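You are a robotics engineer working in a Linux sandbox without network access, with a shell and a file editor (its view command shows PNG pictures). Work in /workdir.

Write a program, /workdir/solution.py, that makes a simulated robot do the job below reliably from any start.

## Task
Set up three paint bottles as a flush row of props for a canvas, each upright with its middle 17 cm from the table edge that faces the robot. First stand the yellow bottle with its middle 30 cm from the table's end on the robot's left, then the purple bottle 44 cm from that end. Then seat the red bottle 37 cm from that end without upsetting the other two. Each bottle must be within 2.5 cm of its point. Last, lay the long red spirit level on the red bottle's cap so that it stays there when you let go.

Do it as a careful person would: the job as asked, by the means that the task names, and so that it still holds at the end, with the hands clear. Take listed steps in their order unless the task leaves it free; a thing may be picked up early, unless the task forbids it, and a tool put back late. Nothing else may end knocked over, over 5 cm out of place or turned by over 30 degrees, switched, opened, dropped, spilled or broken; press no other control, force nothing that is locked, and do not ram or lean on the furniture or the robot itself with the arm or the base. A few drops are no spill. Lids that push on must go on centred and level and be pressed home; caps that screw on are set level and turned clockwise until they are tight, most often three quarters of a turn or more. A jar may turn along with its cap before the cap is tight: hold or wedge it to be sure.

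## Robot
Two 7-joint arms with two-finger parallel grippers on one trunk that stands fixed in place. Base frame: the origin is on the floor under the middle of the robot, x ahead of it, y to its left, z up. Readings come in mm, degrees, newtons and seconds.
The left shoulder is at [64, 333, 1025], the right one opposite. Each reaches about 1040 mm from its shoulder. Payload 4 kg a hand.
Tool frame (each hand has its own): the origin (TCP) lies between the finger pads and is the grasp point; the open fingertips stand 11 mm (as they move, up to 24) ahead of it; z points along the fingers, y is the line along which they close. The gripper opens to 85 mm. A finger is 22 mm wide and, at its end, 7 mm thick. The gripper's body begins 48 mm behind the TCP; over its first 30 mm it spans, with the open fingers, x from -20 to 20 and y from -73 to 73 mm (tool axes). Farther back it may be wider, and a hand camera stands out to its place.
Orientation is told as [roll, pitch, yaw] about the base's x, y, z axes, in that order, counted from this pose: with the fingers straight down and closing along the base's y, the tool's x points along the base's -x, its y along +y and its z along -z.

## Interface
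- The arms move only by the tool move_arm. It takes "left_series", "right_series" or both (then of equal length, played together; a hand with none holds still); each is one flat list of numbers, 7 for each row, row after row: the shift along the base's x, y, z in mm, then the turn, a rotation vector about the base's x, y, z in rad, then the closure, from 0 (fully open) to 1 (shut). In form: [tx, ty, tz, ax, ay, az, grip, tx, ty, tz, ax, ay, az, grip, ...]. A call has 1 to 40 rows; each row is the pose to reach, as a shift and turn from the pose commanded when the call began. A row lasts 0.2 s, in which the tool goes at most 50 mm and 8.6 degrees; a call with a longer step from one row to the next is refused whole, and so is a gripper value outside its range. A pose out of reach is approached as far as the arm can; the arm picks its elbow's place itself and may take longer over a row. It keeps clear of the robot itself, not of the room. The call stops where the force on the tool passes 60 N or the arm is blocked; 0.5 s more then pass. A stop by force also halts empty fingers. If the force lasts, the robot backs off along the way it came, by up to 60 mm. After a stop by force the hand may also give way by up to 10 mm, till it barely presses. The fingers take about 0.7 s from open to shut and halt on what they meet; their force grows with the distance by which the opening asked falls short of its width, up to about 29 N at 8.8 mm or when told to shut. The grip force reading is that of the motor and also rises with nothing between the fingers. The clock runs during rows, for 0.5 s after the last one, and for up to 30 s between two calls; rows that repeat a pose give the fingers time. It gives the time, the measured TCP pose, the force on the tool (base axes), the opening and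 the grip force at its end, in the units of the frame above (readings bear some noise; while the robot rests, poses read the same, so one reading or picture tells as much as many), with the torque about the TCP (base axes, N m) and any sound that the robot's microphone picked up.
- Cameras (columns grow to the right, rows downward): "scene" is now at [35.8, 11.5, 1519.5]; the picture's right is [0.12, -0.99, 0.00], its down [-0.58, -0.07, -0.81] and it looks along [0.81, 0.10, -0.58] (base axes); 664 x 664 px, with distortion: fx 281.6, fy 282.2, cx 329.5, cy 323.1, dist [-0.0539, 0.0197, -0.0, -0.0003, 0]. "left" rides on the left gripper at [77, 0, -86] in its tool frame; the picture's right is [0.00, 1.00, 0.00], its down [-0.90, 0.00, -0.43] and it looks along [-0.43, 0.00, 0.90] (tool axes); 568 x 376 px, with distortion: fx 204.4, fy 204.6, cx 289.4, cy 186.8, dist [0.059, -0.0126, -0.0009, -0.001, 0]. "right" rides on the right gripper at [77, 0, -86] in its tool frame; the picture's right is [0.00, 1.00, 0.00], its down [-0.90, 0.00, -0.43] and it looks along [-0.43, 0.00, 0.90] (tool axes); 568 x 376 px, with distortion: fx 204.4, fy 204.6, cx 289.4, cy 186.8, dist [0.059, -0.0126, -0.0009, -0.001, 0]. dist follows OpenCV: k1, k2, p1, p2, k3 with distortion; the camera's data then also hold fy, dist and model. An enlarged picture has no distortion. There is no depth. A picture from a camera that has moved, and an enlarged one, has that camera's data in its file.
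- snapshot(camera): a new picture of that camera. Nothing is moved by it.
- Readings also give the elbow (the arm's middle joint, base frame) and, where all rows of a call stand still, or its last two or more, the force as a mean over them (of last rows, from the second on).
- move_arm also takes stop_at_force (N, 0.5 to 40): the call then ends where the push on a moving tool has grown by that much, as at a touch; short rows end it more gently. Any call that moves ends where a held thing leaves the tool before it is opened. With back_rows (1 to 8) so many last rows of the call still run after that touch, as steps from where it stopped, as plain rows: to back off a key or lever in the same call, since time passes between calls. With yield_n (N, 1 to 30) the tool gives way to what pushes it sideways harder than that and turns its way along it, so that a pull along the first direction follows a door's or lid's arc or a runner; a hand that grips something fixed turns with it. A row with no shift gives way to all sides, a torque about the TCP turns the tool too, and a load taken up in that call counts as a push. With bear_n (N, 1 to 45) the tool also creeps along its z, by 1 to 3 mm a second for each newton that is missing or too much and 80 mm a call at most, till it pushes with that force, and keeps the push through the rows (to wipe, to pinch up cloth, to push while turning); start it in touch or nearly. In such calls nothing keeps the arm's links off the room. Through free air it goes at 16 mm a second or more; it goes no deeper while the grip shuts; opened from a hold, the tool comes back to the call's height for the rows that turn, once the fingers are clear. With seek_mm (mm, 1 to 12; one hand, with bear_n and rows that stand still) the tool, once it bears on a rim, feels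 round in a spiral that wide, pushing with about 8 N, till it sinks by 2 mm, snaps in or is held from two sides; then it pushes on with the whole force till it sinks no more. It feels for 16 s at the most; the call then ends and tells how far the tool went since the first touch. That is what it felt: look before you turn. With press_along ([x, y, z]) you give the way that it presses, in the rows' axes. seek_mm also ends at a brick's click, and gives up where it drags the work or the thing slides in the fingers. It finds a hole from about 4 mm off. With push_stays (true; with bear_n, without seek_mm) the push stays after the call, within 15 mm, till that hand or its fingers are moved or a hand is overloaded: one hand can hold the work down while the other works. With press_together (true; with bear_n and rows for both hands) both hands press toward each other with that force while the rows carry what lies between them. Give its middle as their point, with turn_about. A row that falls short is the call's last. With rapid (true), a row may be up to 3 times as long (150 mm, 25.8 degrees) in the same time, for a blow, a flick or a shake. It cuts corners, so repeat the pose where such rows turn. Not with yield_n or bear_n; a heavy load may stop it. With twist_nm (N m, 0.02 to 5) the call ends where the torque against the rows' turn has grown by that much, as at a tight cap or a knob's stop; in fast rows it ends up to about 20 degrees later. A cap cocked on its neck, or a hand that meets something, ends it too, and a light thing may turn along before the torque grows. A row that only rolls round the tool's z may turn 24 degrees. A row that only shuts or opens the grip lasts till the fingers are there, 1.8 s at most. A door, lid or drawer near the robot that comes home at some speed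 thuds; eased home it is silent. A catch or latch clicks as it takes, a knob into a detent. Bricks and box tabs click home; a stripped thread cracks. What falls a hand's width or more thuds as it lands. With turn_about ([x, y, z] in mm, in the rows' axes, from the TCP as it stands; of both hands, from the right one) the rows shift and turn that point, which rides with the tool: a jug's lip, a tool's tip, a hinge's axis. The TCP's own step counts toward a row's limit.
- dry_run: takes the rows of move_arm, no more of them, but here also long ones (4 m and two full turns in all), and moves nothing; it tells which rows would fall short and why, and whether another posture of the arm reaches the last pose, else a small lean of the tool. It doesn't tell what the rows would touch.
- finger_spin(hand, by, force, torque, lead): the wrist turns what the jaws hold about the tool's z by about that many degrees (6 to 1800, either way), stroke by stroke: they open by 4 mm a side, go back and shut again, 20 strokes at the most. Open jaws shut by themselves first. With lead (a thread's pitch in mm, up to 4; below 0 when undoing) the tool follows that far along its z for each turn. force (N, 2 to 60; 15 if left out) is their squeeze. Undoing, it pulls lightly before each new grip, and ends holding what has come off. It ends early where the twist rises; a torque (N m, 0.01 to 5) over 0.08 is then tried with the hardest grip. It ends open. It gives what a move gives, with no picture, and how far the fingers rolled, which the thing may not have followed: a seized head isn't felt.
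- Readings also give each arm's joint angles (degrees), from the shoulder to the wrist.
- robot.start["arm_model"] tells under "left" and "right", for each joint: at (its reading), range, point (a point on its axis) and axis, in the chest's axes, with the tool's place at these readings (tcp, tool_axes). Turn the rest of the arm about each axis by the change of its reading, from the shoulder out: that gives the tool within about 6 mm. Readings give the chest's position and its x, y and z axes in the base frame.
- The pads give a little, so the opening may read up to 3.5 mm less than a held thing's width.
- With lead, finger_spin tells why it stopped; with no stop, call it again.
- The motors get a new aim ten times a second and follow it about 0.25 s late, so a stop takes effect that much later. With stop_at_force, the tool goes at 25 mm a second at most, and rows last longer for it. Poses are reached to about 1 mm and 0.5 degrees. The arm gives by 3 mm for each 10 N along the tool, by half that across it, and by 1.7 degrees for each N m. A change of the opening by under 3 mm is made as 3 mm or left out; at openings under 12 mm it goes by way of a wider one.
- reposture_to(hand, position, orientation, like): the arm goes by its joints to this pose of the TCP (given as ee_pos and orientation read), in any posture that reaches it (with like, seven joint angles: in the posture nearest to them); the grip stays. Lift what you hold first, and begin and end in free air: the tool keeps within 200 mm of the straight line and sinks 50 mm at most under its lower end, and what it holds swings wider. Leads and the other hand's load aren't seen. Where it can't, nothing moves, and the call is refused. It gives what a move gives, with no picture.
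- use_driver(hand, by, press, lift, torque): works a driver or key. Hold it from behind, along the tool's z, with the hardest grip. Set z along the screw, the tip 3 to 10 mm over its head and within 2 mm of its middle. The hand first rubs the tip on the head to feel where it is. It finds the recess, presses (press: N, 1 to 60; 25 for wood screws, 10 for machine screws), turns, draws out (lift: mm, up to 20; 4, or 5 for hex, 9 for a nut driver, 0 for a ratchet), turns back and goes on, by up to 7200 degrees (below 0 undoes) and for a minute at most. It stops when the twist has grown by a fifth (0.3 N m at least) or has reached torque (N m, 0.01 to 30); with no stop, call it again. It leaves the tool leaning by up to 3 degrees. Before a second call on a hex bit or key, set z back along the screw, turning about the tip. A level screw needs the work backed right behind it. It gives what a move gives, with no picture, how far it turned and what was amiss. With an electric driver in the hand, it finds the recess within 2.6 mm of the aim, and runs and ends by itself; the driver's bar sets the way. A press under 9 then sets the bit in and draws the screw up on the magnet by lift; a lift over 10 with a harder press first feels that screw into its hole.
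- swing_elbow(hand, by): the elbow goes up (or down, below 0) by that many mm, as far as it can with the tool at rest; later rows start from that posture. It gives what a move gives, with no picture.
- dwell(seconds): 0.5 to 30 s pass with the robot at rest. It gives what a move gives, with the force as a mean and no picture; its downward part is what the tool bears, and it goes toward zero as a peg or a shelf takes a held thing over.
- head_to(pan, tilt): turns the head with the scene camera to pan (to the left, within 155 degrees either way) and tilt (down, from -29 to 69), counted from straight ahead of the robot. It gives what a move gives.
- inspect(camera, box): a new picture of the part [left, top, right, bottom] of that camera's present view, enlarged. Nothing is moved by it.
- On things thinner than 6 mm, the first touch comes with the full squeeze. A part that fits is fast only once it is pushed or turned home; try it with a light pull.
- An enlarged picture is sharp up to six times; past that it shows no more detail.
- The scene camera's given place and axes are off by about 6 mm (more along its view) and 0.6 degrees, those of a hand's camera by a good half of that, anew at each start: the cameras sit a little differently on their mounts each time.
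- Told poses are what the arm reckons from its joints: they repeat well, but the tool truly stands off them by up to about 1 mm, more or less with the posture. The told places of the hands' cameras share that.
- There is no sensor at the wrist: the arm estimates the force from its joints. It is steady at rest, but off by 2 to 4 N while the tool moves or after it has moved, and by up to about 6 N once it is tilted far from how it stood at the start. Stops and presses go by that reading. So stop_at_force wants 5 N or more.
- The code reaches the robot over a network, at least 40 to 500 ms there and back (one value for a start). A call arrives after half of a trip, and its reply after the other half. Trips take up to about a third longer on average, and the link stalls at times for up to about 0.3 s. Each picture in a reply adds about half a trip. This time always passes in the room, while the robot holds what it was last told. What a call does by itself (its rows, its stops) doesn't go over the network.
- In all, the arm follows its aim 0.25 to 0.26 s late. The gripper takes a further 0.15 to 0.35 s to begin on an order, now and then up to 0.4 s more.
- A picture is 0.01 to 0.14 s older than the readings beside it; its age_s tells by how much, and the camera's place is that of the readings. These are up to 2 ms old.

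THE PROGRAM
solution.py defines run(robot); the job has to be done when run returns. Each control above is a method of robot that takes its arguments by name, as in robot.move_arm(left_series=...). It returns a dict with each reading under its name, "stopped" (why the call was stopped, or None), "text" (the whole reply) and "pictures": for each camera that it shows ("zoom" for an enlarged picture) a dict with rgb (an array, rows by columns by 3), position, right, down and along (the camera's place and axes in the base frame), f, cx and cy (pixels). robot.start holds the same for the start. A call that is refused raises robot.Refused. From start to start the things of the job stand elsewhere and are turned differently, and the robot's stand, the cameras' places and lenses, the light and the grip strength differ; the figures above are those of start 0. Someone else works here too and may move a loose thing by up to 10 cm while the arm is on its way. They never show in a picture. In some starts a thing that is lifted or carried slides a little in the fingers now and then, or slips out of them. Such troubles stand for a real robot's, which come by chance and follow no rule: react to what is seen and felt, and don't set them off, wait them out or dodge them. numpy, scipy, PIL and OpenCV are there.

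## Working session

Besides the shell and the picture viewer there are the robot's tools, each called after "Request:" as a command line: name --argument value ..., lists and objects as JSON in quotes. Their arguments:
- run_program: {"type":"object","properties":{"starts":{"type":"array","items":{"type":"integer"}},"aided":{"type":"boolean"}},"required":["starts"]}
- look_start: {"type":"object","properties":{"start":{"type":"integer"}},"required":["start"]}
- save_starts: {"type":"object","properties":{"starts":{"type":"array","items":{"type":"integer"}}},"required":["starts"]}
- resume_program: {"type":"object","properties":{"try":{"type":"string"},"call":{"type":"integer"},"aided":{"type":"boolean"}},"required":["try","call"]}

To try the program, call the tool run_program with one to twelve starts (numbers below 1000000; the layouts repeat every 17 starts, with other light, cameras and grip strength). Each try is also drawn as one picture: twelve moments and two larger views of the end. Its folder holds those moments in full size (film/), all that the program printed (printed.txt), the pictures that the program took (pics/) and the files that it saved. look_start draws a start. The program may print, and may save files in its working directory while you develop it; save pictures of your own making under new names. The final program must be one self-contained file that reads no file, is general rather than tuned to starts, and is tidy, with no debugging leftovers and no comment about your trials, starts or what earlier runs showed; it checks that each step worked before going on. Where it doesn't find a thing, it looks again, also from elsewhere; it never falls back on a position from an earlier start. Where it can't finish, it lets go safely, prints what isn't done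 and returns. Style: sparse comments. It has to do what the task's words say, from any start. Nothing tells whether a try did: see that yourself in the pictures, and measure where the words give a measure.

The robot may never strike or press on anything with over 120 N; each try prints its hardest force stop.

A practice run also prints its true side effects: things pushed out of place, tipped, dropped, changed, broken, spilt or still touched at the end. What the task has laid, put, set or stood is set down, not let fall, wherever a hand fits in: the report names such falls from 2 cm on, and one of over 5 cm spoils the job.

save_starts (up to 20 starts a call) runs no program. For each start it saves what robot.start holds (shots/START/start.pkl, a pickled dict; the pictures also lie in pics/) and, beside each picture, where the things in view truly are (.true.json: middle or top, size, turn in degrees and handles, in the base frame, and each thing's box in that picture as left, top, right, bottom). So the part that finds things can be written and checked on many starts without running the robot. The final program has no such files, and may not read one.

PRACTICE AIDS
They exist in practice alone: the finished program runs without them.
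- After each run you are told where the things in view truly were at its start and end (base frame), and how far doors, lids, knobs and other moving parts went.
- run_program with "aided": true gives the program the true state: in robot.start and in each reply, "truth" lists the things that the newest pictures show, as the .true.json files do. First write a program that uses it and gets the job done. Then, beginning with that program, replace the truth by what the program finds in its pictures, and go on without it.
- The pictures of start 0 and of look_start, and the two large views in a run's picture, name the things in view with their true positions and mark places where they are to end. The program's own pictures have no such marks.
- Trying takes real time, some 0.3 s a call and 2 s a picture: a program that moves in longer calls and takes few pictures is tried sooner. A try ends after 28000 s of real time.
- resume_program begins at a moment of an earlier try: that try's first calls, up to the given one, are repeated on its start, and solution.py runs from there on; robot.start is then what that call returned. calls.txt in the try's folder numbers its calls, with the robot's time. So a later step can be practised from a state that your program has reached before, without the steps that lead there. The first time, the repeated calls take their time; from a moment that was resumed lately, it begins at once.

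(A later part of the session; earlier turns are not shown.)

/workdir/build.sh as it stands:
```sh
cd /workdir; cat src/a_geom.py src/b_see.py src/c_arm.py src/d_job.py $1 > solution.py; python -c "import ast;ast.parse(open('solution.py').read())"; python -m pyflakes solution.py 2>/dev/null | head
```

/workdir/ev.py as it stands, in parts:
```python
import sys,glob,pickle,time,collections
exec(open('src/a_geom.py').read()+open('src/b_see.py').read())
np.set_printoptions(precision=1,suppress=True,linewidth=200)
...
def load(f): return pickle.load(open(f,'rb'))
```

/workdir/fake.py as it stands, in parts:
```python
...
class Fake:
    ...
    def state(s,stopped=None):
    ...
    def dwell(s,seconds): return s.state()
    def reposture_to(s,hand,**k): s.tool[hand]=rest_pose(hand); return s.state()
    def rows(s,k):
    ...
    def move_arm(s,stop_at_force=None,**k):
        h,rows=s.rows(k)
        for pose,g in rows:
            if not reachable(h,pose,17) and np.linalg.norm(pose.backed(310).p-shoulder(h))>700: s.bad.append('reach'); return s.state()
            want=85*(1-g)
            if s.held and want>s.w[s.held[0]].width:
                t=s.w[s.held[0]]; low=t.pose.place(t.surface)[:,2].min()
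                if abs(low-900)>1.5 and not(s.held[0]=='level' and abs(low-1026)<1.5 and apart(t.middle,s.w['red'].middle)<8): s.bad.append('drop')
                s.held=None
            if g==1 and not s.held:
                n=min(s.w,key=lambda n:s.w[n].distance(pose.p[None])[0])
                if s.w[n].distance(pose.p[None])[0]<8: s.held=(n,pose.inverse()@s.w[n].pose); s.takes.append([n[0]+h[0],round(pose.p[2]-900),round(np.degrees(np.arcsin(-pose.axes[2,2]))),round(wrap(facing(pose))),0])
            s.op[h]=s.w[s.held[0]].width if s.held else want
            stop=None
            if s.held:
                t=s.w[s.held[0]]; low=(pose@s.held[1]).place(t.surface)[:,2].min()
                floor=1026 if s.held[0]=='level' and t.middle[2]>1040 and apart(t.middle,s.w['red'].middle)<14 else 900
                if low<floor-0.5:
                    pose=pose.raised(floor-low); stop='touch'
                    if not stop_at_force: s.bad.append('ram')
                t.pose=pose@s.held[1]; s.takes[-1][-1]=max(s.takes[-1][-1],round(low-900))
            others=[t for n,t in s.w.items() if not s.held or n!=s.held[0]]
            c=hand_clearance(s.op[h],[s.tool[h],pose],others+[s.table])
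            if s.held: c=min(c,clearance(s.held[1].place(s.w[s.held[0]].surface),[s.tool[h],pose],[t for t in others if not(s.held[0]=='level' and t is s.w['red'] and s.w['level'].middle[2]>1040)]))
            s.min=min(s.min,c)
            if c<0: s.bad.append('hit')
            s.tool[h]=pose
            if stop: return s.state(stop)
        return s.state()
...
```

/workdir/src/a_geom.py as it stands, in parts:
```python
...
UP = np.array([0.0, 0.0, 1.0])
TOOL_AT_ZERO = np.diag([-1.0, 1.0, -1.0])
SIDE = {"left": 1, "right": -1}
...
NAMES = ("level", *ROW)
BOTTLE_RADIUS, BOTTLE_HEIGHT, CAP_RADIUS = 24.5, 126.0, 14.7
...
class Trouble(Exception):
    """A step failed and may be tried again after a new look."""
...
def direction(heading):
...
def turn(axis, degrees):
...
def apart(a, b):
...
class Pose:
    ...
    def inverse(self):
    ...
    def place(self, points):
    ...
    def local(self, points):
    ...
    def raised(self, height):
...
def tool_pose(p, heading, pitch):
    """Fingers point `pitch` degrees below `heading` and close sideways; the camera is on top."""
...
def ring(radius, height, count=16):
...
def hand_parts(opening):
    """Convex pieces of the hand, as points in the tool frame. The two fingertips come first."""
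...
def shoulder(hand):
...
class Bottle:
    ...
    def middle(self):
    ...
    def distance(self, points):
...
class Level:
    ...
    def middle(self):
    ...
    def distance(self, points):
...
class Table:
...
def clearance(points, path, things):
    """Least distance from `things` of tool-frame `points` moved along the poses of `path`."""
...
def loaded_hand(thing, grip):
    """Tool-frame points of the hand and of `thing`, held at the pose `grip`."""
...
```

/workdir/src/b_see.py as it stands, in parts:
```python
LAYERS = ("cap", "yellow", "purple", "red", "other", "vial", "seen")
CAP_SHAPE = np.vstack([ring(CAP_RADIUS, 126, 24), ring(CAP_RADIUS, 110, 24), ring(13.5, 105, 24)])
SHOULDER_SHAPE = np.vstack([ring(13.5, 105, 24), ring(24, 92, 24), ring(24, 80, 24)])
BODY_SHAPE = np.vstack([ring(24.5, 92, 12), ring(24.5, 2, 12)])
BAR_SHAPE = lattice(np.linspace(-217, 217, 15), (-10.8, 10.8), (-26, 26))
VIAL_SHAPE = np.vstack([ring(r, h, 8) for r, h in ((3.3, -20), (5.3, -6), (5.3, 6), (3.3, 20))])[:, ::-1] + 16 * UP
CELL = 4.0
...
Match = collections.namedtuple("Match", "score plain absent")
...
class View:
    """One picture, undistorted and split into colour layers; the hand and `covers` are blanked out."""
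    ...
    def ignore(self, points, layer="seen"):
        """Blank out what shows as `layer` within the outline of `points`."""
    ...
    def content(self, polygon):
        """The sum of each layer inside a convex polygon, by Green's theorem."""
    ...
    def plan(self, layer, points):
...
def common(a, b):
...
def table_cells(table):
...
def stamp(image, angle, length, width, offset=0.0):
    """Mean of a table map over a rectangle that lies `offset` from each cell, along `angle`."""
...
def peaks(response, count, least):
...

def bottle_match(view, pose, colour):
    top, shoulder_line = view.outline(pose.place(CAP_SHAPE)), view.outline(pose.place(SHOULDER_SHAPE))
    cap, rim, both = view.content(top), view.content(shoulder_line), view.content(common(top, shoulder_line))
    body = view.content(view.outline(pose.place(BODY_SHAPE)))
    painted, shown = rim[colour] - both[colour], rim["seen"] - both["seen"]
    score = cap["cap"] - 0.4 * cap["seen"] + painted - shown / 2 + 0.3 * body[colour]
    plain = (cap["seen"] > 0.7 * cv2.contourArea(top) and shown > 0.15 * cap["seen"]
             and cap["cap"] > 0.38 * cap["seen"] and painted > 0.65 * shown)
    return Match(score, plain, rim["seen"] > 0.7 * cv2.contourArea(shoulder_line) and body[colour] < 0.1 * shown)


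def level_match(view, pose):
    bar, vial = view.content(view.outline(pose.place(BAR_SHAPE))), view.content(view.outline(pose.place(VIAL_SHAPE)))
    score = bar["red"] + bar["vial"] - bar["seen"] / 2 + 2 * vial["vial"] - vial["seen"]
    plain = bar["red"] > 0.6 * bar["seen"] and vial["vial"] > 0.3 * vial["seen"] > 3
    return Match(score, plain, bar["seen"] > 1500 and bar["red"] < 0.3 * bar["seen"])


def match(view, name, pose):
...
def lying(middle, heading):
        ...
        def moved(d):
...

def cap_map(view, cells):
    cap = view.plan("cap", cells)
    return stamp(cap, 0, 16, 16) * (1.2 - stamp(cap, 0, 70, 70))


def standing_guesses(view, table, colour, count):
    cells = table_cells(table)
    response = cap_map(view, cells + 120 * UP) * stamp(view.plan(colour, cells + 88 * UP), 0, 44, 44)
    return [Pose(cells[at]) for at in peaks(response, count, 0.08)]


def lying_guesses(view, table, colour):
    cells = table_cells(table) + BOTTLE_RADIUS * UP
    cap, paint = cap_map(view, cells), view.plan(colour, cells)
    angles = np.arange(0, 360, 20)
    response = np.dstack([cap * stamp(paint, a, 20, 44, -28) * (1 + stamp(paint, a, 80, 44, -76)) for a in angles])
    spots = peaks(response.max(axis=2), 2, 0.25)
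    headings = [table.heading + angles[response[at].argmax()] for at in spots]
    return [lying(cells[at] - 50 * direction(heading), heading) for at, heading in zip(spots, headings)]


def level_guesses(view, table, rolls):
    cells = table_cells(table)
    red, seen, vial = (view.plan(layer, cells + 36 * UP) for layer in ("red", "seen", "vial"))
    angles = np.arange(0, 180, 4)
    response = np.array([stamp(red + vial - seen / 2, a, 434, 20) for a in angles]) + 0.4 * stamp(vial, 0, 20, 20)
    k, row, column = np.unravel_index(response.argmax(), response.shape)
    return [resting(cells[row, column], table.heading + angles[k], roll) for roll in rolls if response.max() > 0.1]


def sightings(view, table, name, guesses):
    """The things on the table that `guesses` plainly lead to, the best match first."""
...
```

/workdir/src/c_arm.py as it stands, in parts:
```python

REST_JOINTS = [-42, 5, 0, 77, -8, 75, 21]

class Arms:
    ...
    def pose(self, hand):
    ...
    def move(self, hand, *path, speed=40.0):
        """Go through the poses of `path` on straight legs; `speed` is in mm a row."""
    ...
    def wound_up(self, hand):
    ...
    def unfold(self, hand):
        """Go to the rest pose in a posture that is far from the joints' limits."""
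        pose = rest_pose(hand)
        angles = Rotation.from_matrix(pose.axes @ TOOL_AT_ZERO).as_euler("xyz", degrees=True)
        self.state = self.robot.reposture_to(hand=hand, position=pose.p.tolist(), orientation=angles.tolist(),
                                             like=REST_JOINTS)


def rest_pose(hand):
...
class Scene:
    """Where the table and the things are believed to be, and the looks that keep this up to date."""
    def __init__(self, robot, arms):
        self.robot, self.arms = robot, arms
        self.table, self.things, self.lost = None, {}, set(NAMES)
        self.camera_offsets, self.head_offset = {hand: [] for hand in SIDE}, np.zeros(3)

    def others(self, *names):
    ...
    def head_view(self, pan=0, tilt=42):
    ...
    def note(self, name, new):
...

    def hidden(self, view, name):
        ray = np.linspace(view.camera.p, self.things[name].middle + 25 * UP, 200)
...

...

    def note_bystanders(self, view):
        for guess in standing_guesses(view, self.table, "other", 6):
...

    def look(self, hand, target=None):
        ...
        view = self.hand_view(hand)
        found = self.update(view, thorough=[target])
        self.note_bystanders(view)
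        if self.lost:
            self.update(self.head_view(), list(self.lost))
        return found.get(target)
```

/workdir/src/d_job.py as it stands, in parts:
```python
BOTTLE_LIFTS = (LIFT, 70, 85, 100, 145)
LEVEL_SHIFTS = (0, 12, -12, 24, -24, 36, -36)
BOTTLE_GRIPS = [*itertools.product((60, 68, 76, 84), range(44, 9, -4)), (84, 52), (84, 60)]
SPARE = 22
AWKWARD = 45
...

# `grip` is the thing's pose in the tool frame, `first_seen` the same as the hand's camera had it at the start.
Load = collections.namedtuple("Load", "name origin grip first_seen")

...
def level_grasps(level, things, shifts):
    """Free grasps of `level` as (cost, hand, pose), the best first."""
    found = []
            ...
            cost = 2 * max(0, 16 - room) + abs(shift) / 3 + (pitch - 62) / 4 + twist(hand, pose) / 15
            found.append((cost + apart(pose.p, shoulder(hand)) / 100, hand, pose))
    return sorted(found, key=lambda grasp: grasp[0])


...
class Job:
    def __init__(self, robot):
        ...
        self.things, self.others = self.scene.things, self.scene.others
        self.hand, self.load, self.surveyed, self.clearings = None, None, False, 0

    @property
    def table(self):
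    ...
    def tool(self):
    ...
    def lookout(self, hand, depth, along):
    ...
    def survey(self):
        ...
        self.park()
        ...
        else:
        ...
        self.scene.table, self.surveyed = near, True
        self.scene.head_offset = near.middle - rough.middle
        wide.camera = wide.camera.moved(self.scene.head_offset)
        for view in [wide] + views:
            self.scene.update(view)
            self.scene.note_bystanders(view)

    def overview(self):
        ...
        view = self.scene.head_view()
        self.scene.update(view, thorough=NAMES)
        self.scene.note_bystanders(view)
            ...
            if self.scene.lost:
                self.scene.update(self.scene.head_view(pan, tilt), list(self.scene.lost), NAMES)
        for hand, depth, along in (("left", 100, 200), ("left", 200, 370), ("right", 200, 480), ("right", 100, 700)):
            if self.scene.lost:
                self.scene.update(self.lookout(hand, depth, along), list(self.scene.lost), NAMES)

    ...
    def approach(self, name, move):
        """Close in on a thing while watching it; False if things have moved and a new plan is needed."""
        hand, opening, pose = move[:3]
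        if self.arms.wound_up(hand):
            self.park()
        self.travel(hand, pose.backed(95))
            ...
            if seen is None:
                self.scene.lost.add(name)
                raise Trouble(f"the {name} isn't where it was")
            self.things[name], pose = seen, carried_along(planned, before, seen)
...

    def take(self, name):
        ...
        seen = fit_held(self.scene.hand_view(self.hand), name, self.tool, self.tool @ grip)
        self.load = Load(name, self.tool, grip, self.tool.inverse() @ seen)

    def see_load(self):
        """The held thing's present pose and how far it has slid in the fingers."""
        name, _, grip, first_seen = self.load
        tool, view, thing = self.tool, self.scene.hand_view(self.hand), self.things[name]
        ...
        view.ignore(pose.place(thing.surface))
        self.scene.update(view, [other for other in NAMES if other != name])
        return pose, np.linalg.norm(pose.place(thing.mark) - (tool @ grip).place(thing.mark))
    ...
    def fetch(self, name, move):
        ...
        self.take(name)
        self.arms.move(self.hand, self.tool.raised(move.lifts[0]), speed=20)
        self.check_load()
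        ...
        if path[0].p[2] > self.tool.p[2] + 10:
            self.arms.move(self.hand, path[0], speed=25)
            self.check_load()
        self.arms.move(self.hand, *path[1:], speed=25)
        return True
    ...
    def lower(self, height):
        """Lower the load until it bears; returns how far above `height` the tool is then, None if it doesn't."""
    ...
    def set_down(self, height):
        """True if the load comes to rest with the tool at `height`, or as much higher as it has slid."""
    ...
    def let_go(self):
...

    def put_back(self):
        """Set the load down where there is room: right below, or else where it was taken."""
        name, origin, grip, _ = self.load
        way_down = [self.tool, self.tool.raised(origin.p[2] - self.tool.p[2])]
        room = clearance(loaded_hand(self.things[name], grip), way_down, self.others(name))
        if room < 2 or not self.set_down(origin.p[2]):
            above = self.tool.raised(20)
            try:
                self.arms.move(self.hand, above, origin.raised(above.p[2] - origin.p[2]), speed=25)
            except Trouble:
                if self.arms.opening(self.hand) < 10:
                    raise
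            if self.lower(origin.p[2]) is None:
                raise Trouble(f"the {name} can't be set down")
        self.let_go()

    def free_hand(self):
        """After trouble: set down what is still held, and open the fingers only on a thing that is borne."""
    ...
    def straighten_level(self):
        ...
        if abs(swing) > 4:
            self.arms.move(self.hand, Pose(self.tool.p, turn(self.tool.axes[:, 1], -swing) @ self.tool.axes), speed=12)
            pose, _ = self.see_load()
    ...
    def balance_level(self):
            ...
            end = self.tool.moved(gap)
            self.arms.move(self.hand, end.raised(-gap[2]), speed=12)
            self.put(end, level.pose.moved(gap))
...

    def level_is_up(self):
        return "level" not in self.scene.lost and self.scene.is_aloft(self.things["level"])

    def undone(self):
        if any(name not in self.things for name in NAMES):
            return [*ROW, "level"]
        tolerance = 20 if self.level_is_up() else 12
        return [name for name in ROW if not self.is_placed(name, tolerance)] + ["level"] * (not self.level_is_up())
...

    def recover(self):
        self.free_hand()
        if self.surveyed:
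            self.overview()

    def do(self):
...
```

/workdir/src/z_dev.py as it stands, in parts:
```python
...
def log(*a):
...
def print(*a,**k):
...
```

```bash
cd /workdir; cat > ev_rep.py <<'E'
import glob,re,ast
n=0
for f in sorted(glob.glob('runs/*/log.txt')):
    prev={}
    for l in open(f):
        m=re.match(r'(\d+) (move_arm|reposture_to|dwell) (\w+) (\S+) .* J (\[.*?\])',l)
        if not m: continue
        J=ast.literal_eval(m[5]); t=float(m[4])
        if m[2]=='reposture_to' and m[3] in prev:
            n+=1
            if abs(J[2])>20 or abs(prev[m[3]][0][2])>100: print(f[5:-8],m[1],m[3],prev[m[3]][0],'->',J,round(t-tl,1))
        prev[m[3]]=(J,t); tl=t
print(n)
E
python ev_rep.py; python - <<'E'
import pickle,glob
d=pickle.load(open(sorted(glob.glob('/workdir/shots/*/start.pkl'))[0],'rb'))
import pprint; pprint.pprint(d['arm_model']['right'],width=200)
E
sed -n 97,101p runs/012_start30/calls.txt | cut -c1-300
```

```text
008_start0 75 right [110, -4, 153, 78, -8, 75, 24] -> [131, -4, 176, 77, -10, 76, 26] 6.7
008_start10 75 right [112, -4, 155, 78, -8, 76, 24] -> [131, -4, 176, 78, -10, 76, 26] 5.9
008_start11 56 right [-9, 4, 36, 78, -13, 76, 25] -> [-9, 4, 36, 78, -13, 76, 25] 1.1
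008_start11 80 right [78, -33, 70, 79, 41, 86, -17] -> [-4, 4, 42, 78, -13, 76, 26] 4.5
008_start11 103 right [110, -4, 153, 78, -8, 75, 23] -> [126, -4, 170, 78, -10, 75, 25] 5.8
008_start12 38 right [-12, 4, 33, 78, -13, 76, 25] -> [-4, 4, 42, 79, -14, 76, 26] 1.1
008_start12 83 right [74, -28, 76, 79, 33, 82, -11] -> [-2, 4, 44, 78, -14, 76, 26] 4.2
008_start12 103 right [-9, 4, 37, 78, -14, 76, 26] -> [-9, 4, 36, 78, -13, 76, 25] 0.8
008_start12 148 right [-11, 4, 34, 78, -13, 76, 25] -> [-4, 4, 42, 79, -14, 76, 26] 1.0
008_start13 35 right [-7, 4, 38, 78, -13, 76, 25] -> [-7, 4, 38, 79, -13, 76, 25] 0.9
008_start13 100 right [107, -4, 149, 79, -8, 75, 24] -> [129, -4, 174, 78, -10, 75, 26] 5.6
008_start14 94 right [22, 8, 75, 79, -21, 78, 33] -> [-4, 4, 42, 78, -13, 76, 26] 2.2
008_start16 33 right [-9, 4, 37, 78, -13, 76, 26] -> [-9, 4, 37, 78, -13, 76, 26] 1.0
008_start16 119 right [110, -4, 153, 78, -8, 75, 24] -> [129, -4, 174, 78, -10, 76, 26] 6.5
008_start2 74 right [80, -37, 67, 79, 45, 89, -20] -> [-3, 4, 42, 78, -13, 76, 25] 4.9
008_start6 54 right [109, -4, 151, 78, -8, 75, 24] -> [131, -4, 176, 78, -10, 75, 26] 5.7
008_start6 114 right [89, -46, 56, 79, 60, 101, -30] -> [-3, 4, 43, 78, -14, 76, 26] 4.9
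009_start23 32 left [109, -4, 152, 78, -8, 75, 24] -> [100, -4, 141, 79, -7, 75, 22] 7.3
011_start11 75 right [106, -4, 149, 78, -8, 75, 23] -> [96, -4, 137, 78, -6, 75, 22] 7.5
011_start21 77 right [113, -4, 156, 78, -8, 75, 24] -> [102, -4, 144, 78, -7, 75, 23] 8.0
011_start31 79 right [-85, 48, -123, 76, -117, -103, 149] -> [-47, 4, -6, 77, -8, 75, 21] 10.5
012_start30 99 right [107, -4, 149, 79, -8, 75, 24] -> [101, -4, 142, 78, -7, 75, 23] 7.5
012_start40 32 left [106, -4, 149, 78, -8, 75, 23] -> [97, -4, 138, 78, -6, 75, 22] 7.3
012_start40 85 left [93, -5, 134, 78, -6, 75, 21] -> [-39, 4, 2, 77, -9, 75, 22] 6.9
202
{'at': [25.28, 5.38, -8.89, 71.95, 0.96, 102.64, 146.24],
 'axis': [[0.0, 0.0, 1.0], [-0.427, 0.9043, 0.0], [-0.0848, -0.04, -0.9956], [-0.561, 0.8277, 0.0145], [-0.8092, -0.5446, -0.2205], [-0.558, 0.8299, -0.0018], [-0.0024, 0.0006, 1.0]],
 'point': [[60.0, -330.0, -128.4], [62.3, -334.9, 0.0], [82.9, -332.2, 209.5], [97.1, -318.5, 419.0], [262.2, -199.7, 465.0], [347.8, -141.9, 488.4], [348.1, -141.9, 320.9]],
 'range': [[-175.0, 175.0], [-126.0, 126.0], [-175.0, 175.0], [2.0, 145.0], [-175.0, 175.0], [-117.0, 117.0], [-175.0, 175.0]],
 'slides': [False, False, False, False, False, False, False],
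 'tcp': [348.5, -141.9, 178.9],
 'tool_axes': [[-1.0, -0.0027, -0.0024], [-0.0027, 1.0, -0.0006], [0.0024, -0.0006, -1.0]]}
97 186.8 s move_arm
98 191.9 s move_arm
99 199.4 s reposture_to
100 204.5 s move_arm
101 206.6 s move_arm
```

```bash
cd /workdir; ls runs/012_start30 | head -60 | tr '\n' ' '; python vis.py v/a.jpg runs/012_start30/v130.pkl runs/012_start30/v138.pkl runs/012_start30/v140.pkl
```

```text
calls.txt film film.png log.txt pics printed.txt solution.py v004.pkl v006.pkl v008.pkl v010.pkl v015.pkl v018.pkl v021.pkl v023.pkl v025.pkl v031.pkl v037.pkl v040.pkl v043.pkl v045.pkl v047.pkl v053.pkl v059.pkl v062.pkl v065.pkl v067.pkl v069.pkl v075.pkl v079.pkl v082.pkl v085.pkl v087.pkl v089.pkl v091.pkl v096.pkl v102.pkl v105.pkl v108.pkl v110.pkl v112.pkl v130.pkl v132.pkl v134.pkl v136.pkl v138.pkl v140.pkl v144.pkl v146.pkl v150.pkl v152.pkl v154.pkl v156.pkl v158.pkl v160.pkl v164.pkl v166.pkl v171.pkl v173.pkl v175.pkl (359, 597, 3)
```

View /workdir/v/a.jpg

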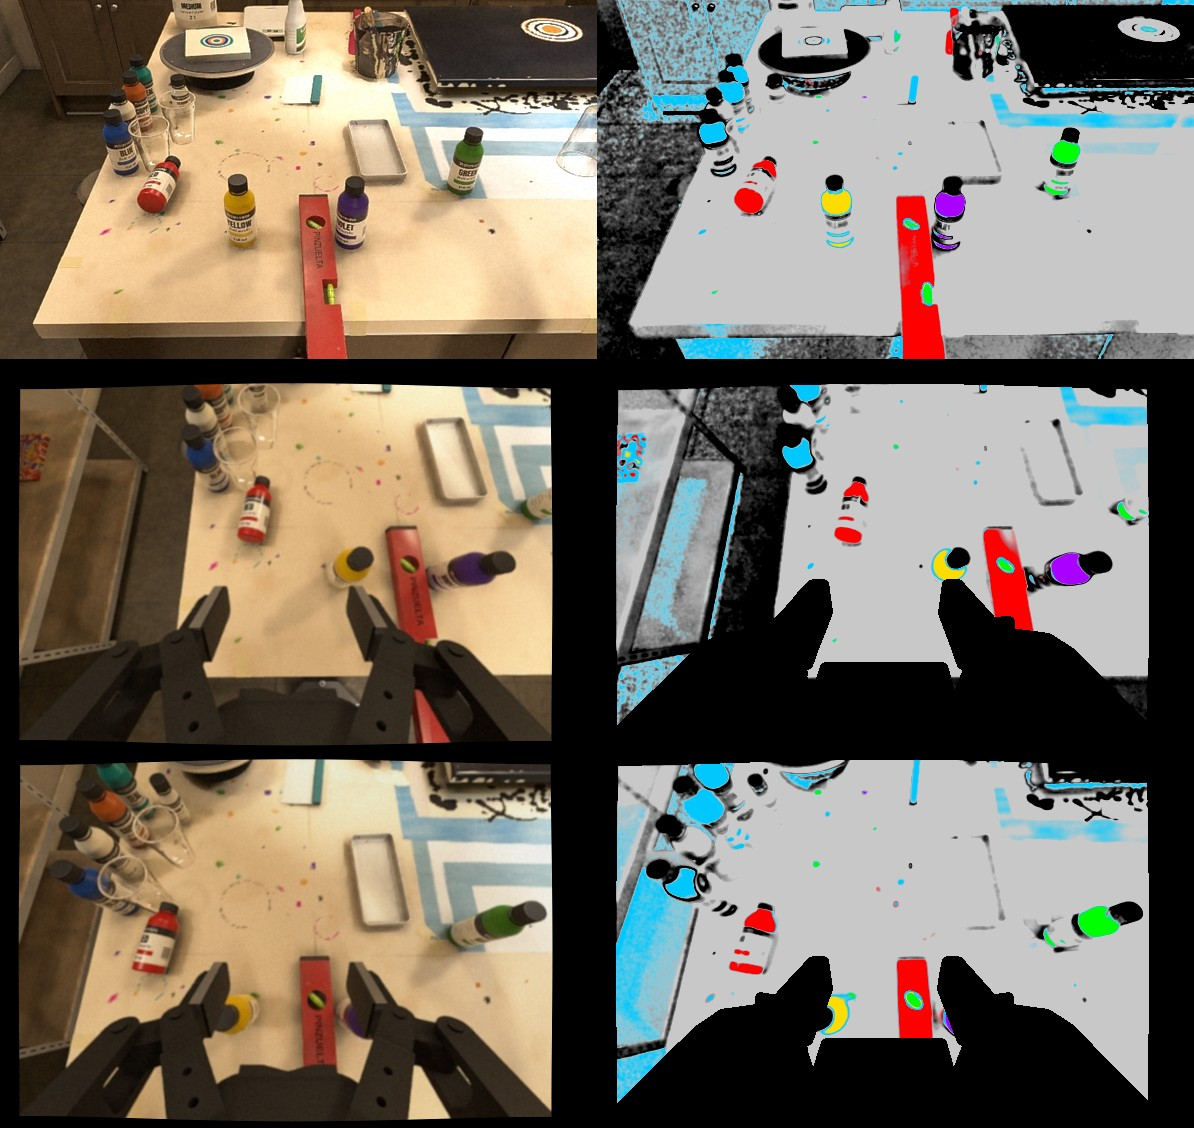

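```bash
cd /workdir; cat > src/z_test.py <<'E'


def run(robot):
    arms=Arms(robot); h='right'
    def show(t):
        s=arms.state; print(t,s['clock'],s[h+'_ee_pos'],[round(j) for j in s[h+'_joint angles']],s[h+'_elbow'],s['stopped'],[l for l in s['text'].split('\n') if not re.match(r'(left|right|chest|head|clock)',l)])
    def rep(pose,like):
        angles = Rotation.from_matrix(pose.axes @ TOOL_AT_ZERO).as_euler("xyz", degrees=True)
        try: arms.state=robot.reposture_to(hand=h,position=pose.p.tolist(),orientation=angles.tolist(),like=like)
        except robot.Refused as e: print('refused',e)
    import re
    show('start')
    for k in range(3):
        rep(rest_pose(h),REST_JOINTS); show('again')
E
sh build.sh src/z_test.py
```

```text
(no output)
```

Request:
resume_program --try "012_start30" --call 98

```text
start 30: the program ran to its end; ended at 214 s after 3 calls; force stops 0; side effects: none; picture: runs/013_start30/film.png
truly, at the start (base frame, mm): yellow paint bottle middle [682.0, 220.0, 961.0], turned -90.0 degrees; island front edge top [605.0, -360.0, 900.0], turned -90.0 degrees; violet paint bottle middle [696.0, -139.0, 961.0], turned -164.0 degrees; red paint bottle middle [906.0, 66.0, 961.0], turned 83.0 degrees; spirit level middle [572.0, 0.0, 926.0], turned -90.0 degrees; lid middle [906.0, 66.0, 1018.0], turned 83.0 degrees; lid middle [696.0, -139.0, 1018.0], turned -164.0 degrees
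truly, at the end (base frame, mm): yellow paint bottle middle [651.0, 80.0, 961.0], turned -94.0 degrees; island front edge top [605.0, -360.0, 900.0], turned -90.0 degrees; violet paint bottle middle [649.0, -72.0, 961.0], turned -167.0 degrees; red paint bottle middle [651.0, 3.0, 961.0], turned 55.0 degrees; spirit level middle [536.0, 0.0, 926.0], turned -90.0 degrees; lid middle [651.0, 3.0, 1018.0], turned 55.0 degrees; green rag middle [814.0, -704.0, 1007.0], its own corners [[902.0, -690.0, 911.0], [722.0, -707.0, 922.0], [739.0, -708.0, 962.0], [868.0, -733.0, 988.0]], 10% lying open
truly, parts that move: left island drawer slides from 0 (shut) to 400 (open) mm: 0 at the start, 0 to 0 on the way, 0 at the end
start 191.9 [439.3, -599.5, 1209.3] [107, -4, 149, 79, -8, 75, 24] [82.8, -348.1, 1445.1] None []
again 199.4 [440.5, -600.7, 1209.7] [101, -4, 142, 78, -7, 75, 23] [82.0, -352.9, 1444.9] None []
again 206.6 [440.2, -600.3, 1209.7] [101, -4, 143, 79, -7, 75, 22] [81.1, -351.8, 1444.9] None []
again 213.8 [440.6, -600.2, 1209.7] [101, -4, 142, 78, -7, 75, 22] [81.8, -354.0, 1445.0] None []
```

```bash
cd /workdir; python - <<'E'
s=open('src/z_test.py').read()
s=s[:s.index("    for k in range(3):")]+'''    far=tool_pose([520,-680,1220],-25,65)
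    rep(rest_pose(h),[30,4,72,78,-8,75,22]); show('half')
    rep(rest_pose(h),REST_JOINTS); show('rest')
    rep(rest_pose(h),[107, -4, 149, 79, -8, 75, 24]); show('wind')
    rep(far,[-38,18,0,60,-8,78,15]); show('far')
    rep(far,[130,-18,165,60,-8,78,15]); show('far wound')
    rep(far,[-38,18,0,60,-8,78,15]); show('far')
    rep(far,[110,-22,140,60,-8,78,15]); show('far wound')
    rep(far,[-38,18,0,60,-8,78,15]); show('far')
    rep(far,[-38,18,0,60,-8,78,15]); show('far')
'''
open('src/z_test.py','w').write(s)
E
sh build.sh src/z_test.py
```

```text
(no output)
```

Request:
resume_program --try "012_start30" --call 98

```text
start 30: the program ran to its end; ended at 242 s after 9 calls; force stops 0; side effects: none; picture: runs/014_start30/film.png
truly, at the start (base frame, mm): yellow paint bottle middle [682.0, 220.0, 961.0], turned -90.0 degrees; island front edge top [605.0, -360.0, 900.0], turned -90.0 degrees; violet paint bottle middle [696.0, -139.0, 961.0], turned -164.0 degrees; red paint bottle middle [906.0, 66.0, 961.0], turned 83.0 degrees; spirit level middle [572.0, 0.0, 926.0], turned -90.0 degrees; lid middle [906.0, 66.0, 1018.0], turned 83.0 degrees; lid middle [696.0, -139.0, 1018.0], turned -164.0 degrees
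truly, at the end (base frame, mm): yellow paint bottle middle [651.0, 80.0, 961.0], turned -94.0 degrees; island front edge top [605.0, -360.0, 900.0], turned -90.0 degrees; violet paint bottle middle [649.0, -72.0, 961.0], turned -167.0 degrees; red paint bottle middle [651.0, 3.0, 961.0], turned 55.0 degrees; spirit level middle [536.0, 0.0, 926.0], turned -90.0 degrees; lid middle [651.0, 3.0, 1018.0], turned 55.0 degrees; green rag middle [814.0, -704.0, 1007.0], its own corners [[902.0, -690.0, 911.0], [722.0, -707.0, 922.0], [739.0, -708.0, 962.0], [868.0, -733.0, 988.0]], 10% lying open; rag box flap middle [871.0, -787.0, 1112.0], turned to 0.0 degrees (shut 0.0, open 88.0); cardboard rag box middle [810.0, -787.0, 986.0], turned -90.0 degrees; used large cup middle [856.0, -580.0, 960.0], turned -90.0 degrees
truly, parts that move: rag box flap turns from 0 (shut) to 88 (open) degrees: 0 at the start, 0 to 0 on the way, 0 at the end
start 191.9 [439.3, -599.5, 1209.3] [107, -4, 149, 79, -8, 75, 24] [82.8, -348.1, 1445.1] None []
half 196.6 [440.3, -599.9, 1209.9] [21, 7, 73, 79, -20, 78, 31] [115.0, -318.9, 1441.9] None []
rest 200.7 [440.0, -600.1, 1209.9] [-41, 4, 1, 77, -9, 76, 22] [80.9, -355.1, 1443.9] None []
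wind 207.8 [440.4, -600.0, 1210.3] [-33, 4, 10, 78, -10, 75, 23] [82.2, -351.1, 1444.0] None []
far 209.8 [520.4, -680.6, 1219.2] [-40, 20, 2, 55, -8, 81, 16] [170.1, -427.9, 1418.9] None []
far wound 217.9 [520.3, -680.1, 1220.3] [123, -21, 157, 55, 3, 81, 12] [155.8, -446.1, 1418.1] None []
far 226.0 [520.0, -680.6, 1220.3] [-40, 20, 2, 55, -8, 81, 16] [168.9, -428.1, 1419.1] None []
far wound 233.7 [519.9, -680.2, 1220.1] [114, -23, 139, 56, 12, 80, 7] [140.0, -469.2, 1413.9] None []
far 241.3 [519.8, -680.4, 1220.1] [-39, 21, 3, 54, -8, 81, 16] [171.9, -427.9, 1418.0] None []
far 242.2 [519.9, -680.2, 1220.2] [-39, 21, 3, 54, -8, 81, 16] [171.1, -428.1, 1418.0] None []
```

```bash
cd /workdir; cp -r src src_012; python - <<'E'
def sub(f,a,b,n=1):
    s=open(f).read(); assert s.count(a)>=1,(f,a); assert n!=1 or s.count(a)==1,(f,a,s.count(a)); open(f,'w').write(s.replace(a,b))
B,C,D='src/b_see.py','src/c_arm.py','src/d_job.py'
sub(B,'''BODY_SHAPE = np.vstack([ring(24.5, 92, 12), ring(24.5, 2, 12)])
''','''BODY_SHAPE = np.vstack([ring(24.5, 92, 12), ring(24.5, 2, 12)])
LABEL_SHAPE = np.vstack([ring(24.5, 80, 24), ring(24.5, 2, 24)])
''')
s=open(B).read()
a=s.index('def bottle_match'); b=s.index('def level_match')
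s=s[:a]+'''def bottle_match(view, pose, colour):
    def shown(part, cover):
        outline = view.outline(pose.place(part))
        whole = view.content(outline)
        covered = view.content(None if cover is None else common(outline, view.outline(pose.place(cover))))
        return {layer: whole[layer] - covered[layer] for layer in LAYERS}, whole["seen"] > 0.7 * cv2.contourArea(outline)

    from_above = pose.local(view.camera.p)[2] > 90
    cap, cap_in_view = shown(CAP_SHAPE, None if from_above else SHOULDER_SHAPE)
    rim, rim_in_view = shown(SHOULDER_SHAPE, CAP_SHAPE if from_above else LABEL_SHAPE)
    body, _ = shown(BODY_SHAPE, None)
    score = cap["cap"] - 0.4 * cap["seen"] + rim[colour] - rim["seen"] / 2 + 0.3 * body[colour]
    plain = (cap_in_view and rim["seen"] > 0.15 * cap["seen"]
             and cap["cap"] > 0.38 * cap["seen"] and rim[colour] > 0.65 * rim["seen"])
    return Match(score, plain, rim_in_view and body[colour] < 0.1 * rim["seen"])


'''+s[b:]
a=s.index('def cap_map'); b=s.index('def level_guesses')
s=s[:a]+'''def standing_guesses(view, table, colour, count):
    cells = table_cells(table)
    cap, paint = view.plan("cap", cells + 120 * UP), view.plan(colour, cells + 88 * UP)
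    response = stamp(cap, 0, 16, 16) * (1.2 - stamp(cap, 0, 70, 70)) * stamp(paint, 0, 44, 44)
    return [Pose(cells[at]) for at in peaks(response, count, 0.08)]


def lying_guesses(view, table, colour):
    cells = table_cells(table)
    spots = [cells[at] for at in peaks(stamp(view.plan(colour, cells + 40 * UP), 0, 24, 24), 4, 0.5)]
    poses = [lying(spot + BOTTLE_RADIUS * UP - 28 * direction(heading), heading)
             for spot in spots for heading in range(0, 360, 20)]
    return sorted(poses, key=lambda pose: -bottle_match(view, pose, colour).score)[:3]


'''+s[b:]
open(B,'w').write(s)

sub(C,'''        self.state = self.robot.reposture_to(hand=hand, position=pose.p.tolist(), orientation=angles.tolist(),
                                             like=REST_JOINTS)
''','''        for share in (1, 0.5, 1, 0.3, 0.6, 1):
            like = share * REST_JOINTS + (1 - share) * np.array(self.state[hand + "_joint angles"])
            self.state = self.robot.reposture_to(hand=hand, position=pose.p.tolist(), orientation=angles.tolist(),
                                                 like=like.tolist())
            if share == 1 and not self.wound_up(hand):
                break
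''')
sub(C,'REST_JOINTS = [-42, 5, 0, 77, -8, 75, 21]','REST_JOINTS = np.array([-42, 5, 0, 77, -8, 75, 21])')
sub(C,'self.table, self.things, self.lost = None, {}, set(NAMES)','self.table, self.things, self.lost, self.mirages = None, {}, set(NAMES), []')
s=open(C).read()
a=s.index('    def hidden'); b=s.index('    def note_bystanders')
s=s[:a]+'''    def miss(self, name):
        """A close look found nothing; a distant sighting at that place is not to be believed again."""
        self.lost.add(name)
        if self.things[name].doubt > 12:
            self.mirages.append((name, self.things[name].middle))

    def is_aloft(self, thing):
        return thing.middle[2] > self.table.height + 100

    def level_is_up(self):
        return "level" not in self.lost and self.is_aloft(self.things["level"])

    def is_hidden(self, view, name):
        ray = np.linspace(view.camera.p, self.things[name].middle + 25 * UP, 200)
        return (name == "red" and self.level_is_up()) or any(t.distance(ray).min() < 12 for t in self.others(name))

    def is_credible(self, name, thing):
        if self.is_aloft(thing):
            return apart(thing.middle, self.things["red"].middle) < 12 + thing.doubt
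        return thing.doubt < 12 or all(other != name or apart(p, thing.middle) > 25 for other, p in self.mirages)

    def guesses(self, view, name, fallen):
        if name == "level":
            return level_guesses(view, self.table, (0, 90, -90) if fallen else (0,))
        return standing_guesses(view, self.table, name, 3) + (lying_guesses(view, self.table, name) if fallen else [])

    def find(self, view, name, guesses):
        return next((thing for thing in sightings(view, self.table, name, guesses) if self.is_credible(name, thing)), None)

    def follow(self, view, name, thorough):
        """Find a thing in `view` and return it. Only a thorough search also tries it as fallen over."""
        old = self.things.get(name)
        new = old and self.find(view, name, [old.pose])
        if name not in self.lost and self.is_hidden(view, name):
            thorough = False
        elif old and not new and match(view, name, old.pose).absent:
            self.lost.add(name)
        if thorough or name in self.lost:
            guesses = self.guesses(view, name, thorough)
            if new and name not in self.lost:
                guesses = [pose for pose in guesses if apart(pose.p, new.middle) < new.span]
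            new = self.find(view, name, guesses + ([new.pose] if new else []))
        if new:
            self.note(name, new)
        return new

    def update(self, view, thorough=(), held=None):
        found = {}
        for name in NAMES:
            if name != held:
                found[name] = self.follow(view, name, name in thorough)
                if name == "level" and name in self.things:
                    view.ignore((found[name] or self.things[name]).pose.place(BAR_SHAPE), "red")
        return found

'''+s[b:]
s=s.replace('found = self.update(view, thorough=[target])','found = self.update(view, [target])').replace('self.update(self.head_view(), list(self.lost))','self.update(self.head_view())')
open(C,'w').write(s)

sub(D,'''        self.scene.head_offset = near.middle - rough.middle
        wide.camera = wide.camera.moved(self.scene.head_offset)
        for view in [wide] + views:
            self.scene.update(view)
            self.scene.note_bystanders(view)
''','''        from_head = self.scene.update(wide)
        for view in [wide] + views:
            self.scene.update(view)
            self.scene.note_bystanders(view)
        errors = [self.things[name].middle - seen.middle for name, seen in from_head.items() if seen]
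        self.scene.head_offset = np.clip(np.median(errors or [np.zeros(3)], axis=0), -20, 20)
''')
sub(D,'self.scene.update(view, thorough=NAMES)','self.scene.update(view, NAMES)')
sub(D,'self.scene.update(self.scene.head_view(pan, tilt), list(self.scene.lost), NAMES)','self.scene.update(self.scene.head_view(pan, tilt), list(self.scene.lost))')
sub(D,'self.scene.update(self.lookout(hand, depth, along), list(self.scene.lost), NAMES)','self.scene.update(self.lookout(hand, depth, along), list(self.scene.lost))')
sub(D,'''                self.scene.lost.add(name)
                raise Trouble(f"the {name} isn't where it was")''','''                self.scene.miss(name)
                raise Trouble(f"the {name} isn't where it was")''')
sub(D,'self.scene.update(view, [other for other in NAMES if other != name])','self.scene.update(view, held=name)')
sub(D,'''    def level_is_up(self):
        return "level" not in self.scene.lost and self.scene.is_aloft(self.things["level"])

''','')
sub(D,'self.level_is_up()','self.scene.level_is_up()',0)
E
grep -n "head_offset\|level_is_up" src/*.py
```

```text
src/c_arm.py:96:        self.camera_offsets, self.head_offset = {hand: [] for hand in SIDE}, np.zeros(3)
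src/c_arm.py:116:        return View(dict(picture, position=picture["position"] + self.head_offset), 0.025)
src/c_arm.py:134:    def level_is_up(self):
src/c_arm.py:139:        return (name == "red" and self.level_is_up()) or any(t.distance(ray).min() < 12 for t in self.others(name))
src/d_job.py:143:        self.scene.head_offset = np.clip(np.median(errors or [np.zeros(3)], axis=0), -20, 20)
src/d_job.py:452:        tolerance = 20 if self.scene.level_is_up() else 12
src/d_job.py:453:        return [name for name in ROW if not self.is_placed(name, tolerance)] + ["level"] * (not self.scene.level_is_up())
src/d_job.py:484:        elif self.scene.level_is_up():
```

```bash
cd /workdir; python - <<'E'
def sub(f,a,b,n=1):
    s=open(f).read(); assert s.count(a)>=1,(f,a); assert n!=1 or s.count(a)==1,(f,a,s.count(a)); open(f,'w').write(s.replace(a,b))
B,C,D='src/b_see.py','src/c_arm.py','src/d_job.py'
sub(D,'''        for view in [wide] + views:
            self.scene.update(view)
            self.scene.note_bystanders(view)
''','''        for view in views:
            self.scene.update(view)
        for view in [wide] + views:
            self.scene.note_bystanders(view)
''')
sub(D,'''# `grip` is the thing's pose in the tool frame, `first_seen` the same as the hand's camera had it at the start.
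Load = collections.namedtuple("Load", "name origin grip first_seen")''','''# `grip` is the thing's pose in the tool frame, `first_seen` the same as the hand's camera had it at the start;
# `trail` lists the tool's poses since then.
Load = collections.namedtuple("Load", "name grip first_seen trail")''')
sub(D,'self.load = Load(name, self.tool, grip, self.tool.inverse() @ seen)','''self.load = Load(name, grip, self.tool.inverse() @ seen, [self.tool])

    def carry(self, *path, speed=25):
        for pose in path:
            self.arms.move(self.hand, pose, speed=speed)
            self.load.trail.append(pose)''')
sub(D,'name, _, grip, first_seen = self.load','name, grip, first_seen, _ = self.load')
sub(D,'self.arms.move(self.hand, self.tool.raised(move.lifts[0]), speed=20)','self.carry(self.tool.raised(move.lifts[0]), speed=20)')
sub(D,'self.arms.move(self.hand, path[0], speed=25)','self.carry(path[0])')
sub(D,'self.arms.move(self.hand, *path[1:], speed=25)','self.carry(*path[1:])')
sub(D,'self.arms.move(self.hand, Pose(self.tool.p, turn(self.tool.axes[:, 1], -swing) @ self.tool.axes), speed=12)','self.carry(Pose(self.tool.p, turn(self.tool.axes[:, 1], -swing) @ self.tool.axes), speed=12)')
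sub(D,'self.arms.move(self.hand, end.raised(-gap[2]), speed=12)','self.carry(end.raised(-gap[2]), speed=12)')
s=open(D).read()
a=s.index('    def put_back'); b=s.index('    def free_hand')
s=s[:a]+'''    def put_back(self):
        """Set the load down where there is room: right below, or else where it was taken."""
        name, grip, _, trail = self.load
        height = trail[0].p[2]
        way_down = [self.tool, self.tool.raised(height - self.tool.p[2])]
        room = clearance(loaded_hand(self.things[name], grip), way_down, self.others(name))
        if room < 2 or not self.set_down(height):
            while len(trail) > 1:
                self.arms.move(self.hand, trail[-1].raised(15), speed=25)
                trail.pop()
            early = self.lower(height)
            if early is None or early > 65:
                raise Trouble(f"the {name} can't be set down")
        self.let_go()

'''+s[b:]
open(D,'w').write(s)
E
grep -n "hand == self.hand\|level_grasps(\|lying_grasps(" src/d_job.py
```

```text
48:def lying_grasps(bottle, things):
60:    _, pose = next(lying_grasps(bottle, things), (None, None))
65:def level_grasps(level, things, shifts):
333:            cost = (apart(foot, shoulder(hand)) / 25 - 3 * (hand == self.hand)
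363:        grasps, spots = list(lying_grasps(bottle, things)), self.free_spots(name, 65)
394:        for cost, hand, pick in level_grasps(level, things, LEVEL_SHIFTS):
411:        grasps = level_grasps(level, things, LEVEL_SHIFTS + (70, -70, 110, -110, 150, -150))[:10]
```

```bash
cd /workdir; python - <<'E'
def sub(f,a,b,n=1):
    s=open(f).read(); assert s.count(a)>=1,(f,a); assert n!=1 or s.count(a)==1,(f,a,s.count(a)); open(f,'w').write(s.replace(a,b))
B,C,D='src/b_see.py','src/c_arm.py','src/d_job.py'
sub(D,'''def level_grasps(level, things, shifts):
    """Free grasps of `level` as (cost, hand, pose), the best first."""''','''def level_grasps(level, things, shifts, handicap):
    """Free grasps of `level` as (cost, hand, pose), the best first."""''')
sub(D,'found.append((cost + apart(pose.p, shoulder(hand)) / 100, hand, pose))','found.append((cost + apart(pose.p, shoulder(hand)) / 100 + handicap[hand], hand, pose))')
sub(D,'level_grasps(level, things, LEVEL_SHIFTS)','level_grasps(level, things, LEVEL_SHIFTS, self.handicaps["level"])')
sub(D,'level_grasps(level, things, LEVEL_SHIFTS + (70, -70, 110, -110, 150, -150))[:10]','level_grasps(level, things, LEVEL_SHIFTS + OFF_CENTRE_SHIFTS, self.handicaps["level"])[:10]')
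sub(D,'LEVEL_SHIFTS = (0, 12, -12, 24, -24, 36, -36)\n','LEVEL_SHIFTS = (0, 12, -12, 24, -24, 36, -36)\nOFF_CENTRE_SHIFTS = (70, -70, 110, -110, 150, -150)\n')
sub(D,'- 3 * (hand == self.hand)','- 3 * (hand == self.hand) + self.handicaps[name][hand]')
sub(D,'''self.clearings = None, None, False, 0
''','''self.clearings = None, None, False, 0
        self.target, self.handicaps = None, {name: dict.fromkeys(SIDE, 0) for name in NAMES}
''')
sub(D,'''        hand, opening, pose = move[:3]
''','''        hand, opening, pose = move[:3]
        self.target = name
''')
sub(D,'''    def recover(self):
''','''    def recover(self):
        """Free the hand and look again; the more often a hand fails with a thing, the sooner the other one tries."""
        if self.hand and self.target:
            self.handicaps[self.target][self.hand] += 4
''')
sub('fake.py',"t.middle[2]>1040 and apart","t.middle[2]>1030 and apart")
sub('fake.py',"s.w['level'].middle[2]>1040","s.w['level'].middle[2]>1030")
sub('fake.py',"s.tool[hand]=rest_pose(hand); return","s.tool[hand]=rest_pose(hand); return")
E
cat > replay.py <<'E'
"""Offline: replay saved head views through the present perception code."""
import sys,glob,pickle,re,ast,time
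exec(''.join(open(f'src/{n}.py').read() for n in ('a_geom','b_see','c_arm')))
np.set_printoptions(precision=0,suppress=True,linewidth=200)
def mk(d,off=0):
    p=d['pic']
    if d['cam']=='zoom': return View(dict(p,position=p['position']+off),0.025)
    o=d.get('offsets',{}).get(d['cam']); tool=Pose(*d['tool'])
    if o: p=dict(p,position=p['position']+tool.axes@np.median(o,axis=0))
    return View(p,0.01,[tool.place(x) for x in hand_parts(d['opening'])[:8]])
def scene(d,table):
    s=Scene(None,None); s.table=table
    s.things={n:(Level if k=='Level' else Bottle)(Pose(p,a),db) for n,(k,p,a,db) in d['things'].items()}; s.lost=set(d['lost']); return s
def one(run):
    out=[]; F=sorted(glob.glob(run+'/v*.pkl')); L=lambda f:pickle.load(open(f,'rb'))
    if len(F)<6: return out
    D=[L(f) for f in F[:5]]
    if 'last' not in D[0] or D[0]['cam']!='zoom': return out
    table=Table(*D[4]['table']); D[3]['offsets']=D[4]['offsets']
    for d in D[1:4]: d['offsets']=D[4]['offsets']
    s=Scene(None,None); s.table=table; fh=s.update(mk(D[0]))
    for d in D[1:4]: s.update(mk(d))
    off=np.median([s.things[n].middle-t.middle for n,t in fh.items() if t],axis=0); line=f'{run[5:]} off {off} lost {s.lost or ""}'
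    seen=0
    for f in F[4:]:
        d=L(f)
        if d['cam']!='zoom': continue
        seen+=1
        if seen>4: break
        s=scene(d,table); r=s.update(mk(d,off),NAMES)
        line+=f'\n     {f[-8:-4]} '+' '.join(f"{n[0]}:{(t.middle-d['last'][n][0]) if t else None}{'' if not t or t.upright else 'L'}{'^' if t and s.is_aloft(t) else ''}" for n,t in r.items())+f' {s.lost or ""}'
    return [line]
if __name__=='__main__':
    import multiprocessing as mp
    with mp.Pool(2) as p:
        for o in p.imap(one,sorted(sum((glob.glob(a) for a in sys.argv[1:]),[]))):
            for l in o: print(l,flush=True)
E
OMP_NUM_THREADS=1 python replay.py 'runs/012*' 'runs/011*' 'runs/009*'
```

```text
multiprocessing.pool.RemoteTraceback: 
"""
Traceback (most recent call last):
  File "/workdir/replay.py", line 31, in one
    line+=f'\n     {f[-8:-4]} '+' '.join(f"{n[0]}:{(t.middle-d['last'][n][0]) if t else None}{'' if not t or t.upright else 'L'}{'^' if t and s.is_aloft(t) else ''}" for n,t in r.items())+f' {s.lost or ""}'
                                ~~~~~~~~^^^^^^^^^^^^^^^^^^^^^^^^^^^^^^^^^^^^^^^^^^^^^^^^^^^^^^^^^^^^^^^^^^^^^^^^^^^^^^^^^^^^^^^^^^^^^^^^^^^^^^^^^^^^^^^^^^^^^^^^^^^^^^^^^^^^^^^^^^^^^^^^^^^
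  File "/workdir/replay.py", line 31, in <genexpr>
    line+=f'\n     {f[-8:-4]} '+' '.join(f"{n[0]}:{(t.middle-d['last'][n][0]) if t else None}{'' if not t or t.upright else 'L'}{'^' if t and s.is_aloft(t) else ''}" for n,t in r.items())+f' {s.lost or ""}'
                                                             ~~~~~~~~~^^^
KeyError: 'level'
"""

The above exception was the direct cause of the following exception:

Traceback (most recent call last):
  File "/workdir/replay.py", line 36, in <module>
    for o in p.imap(one,sorted(sum((glob.glob(a) for a in sys.argv[1:]),[]))):
             ~~~~~~^^^^^^^^^^^^^^^^^^^^^^^^^^^^^^^^^^^^^^^^^^^^^^^^^^^^^^^^^^
KeyError: 'level'
```

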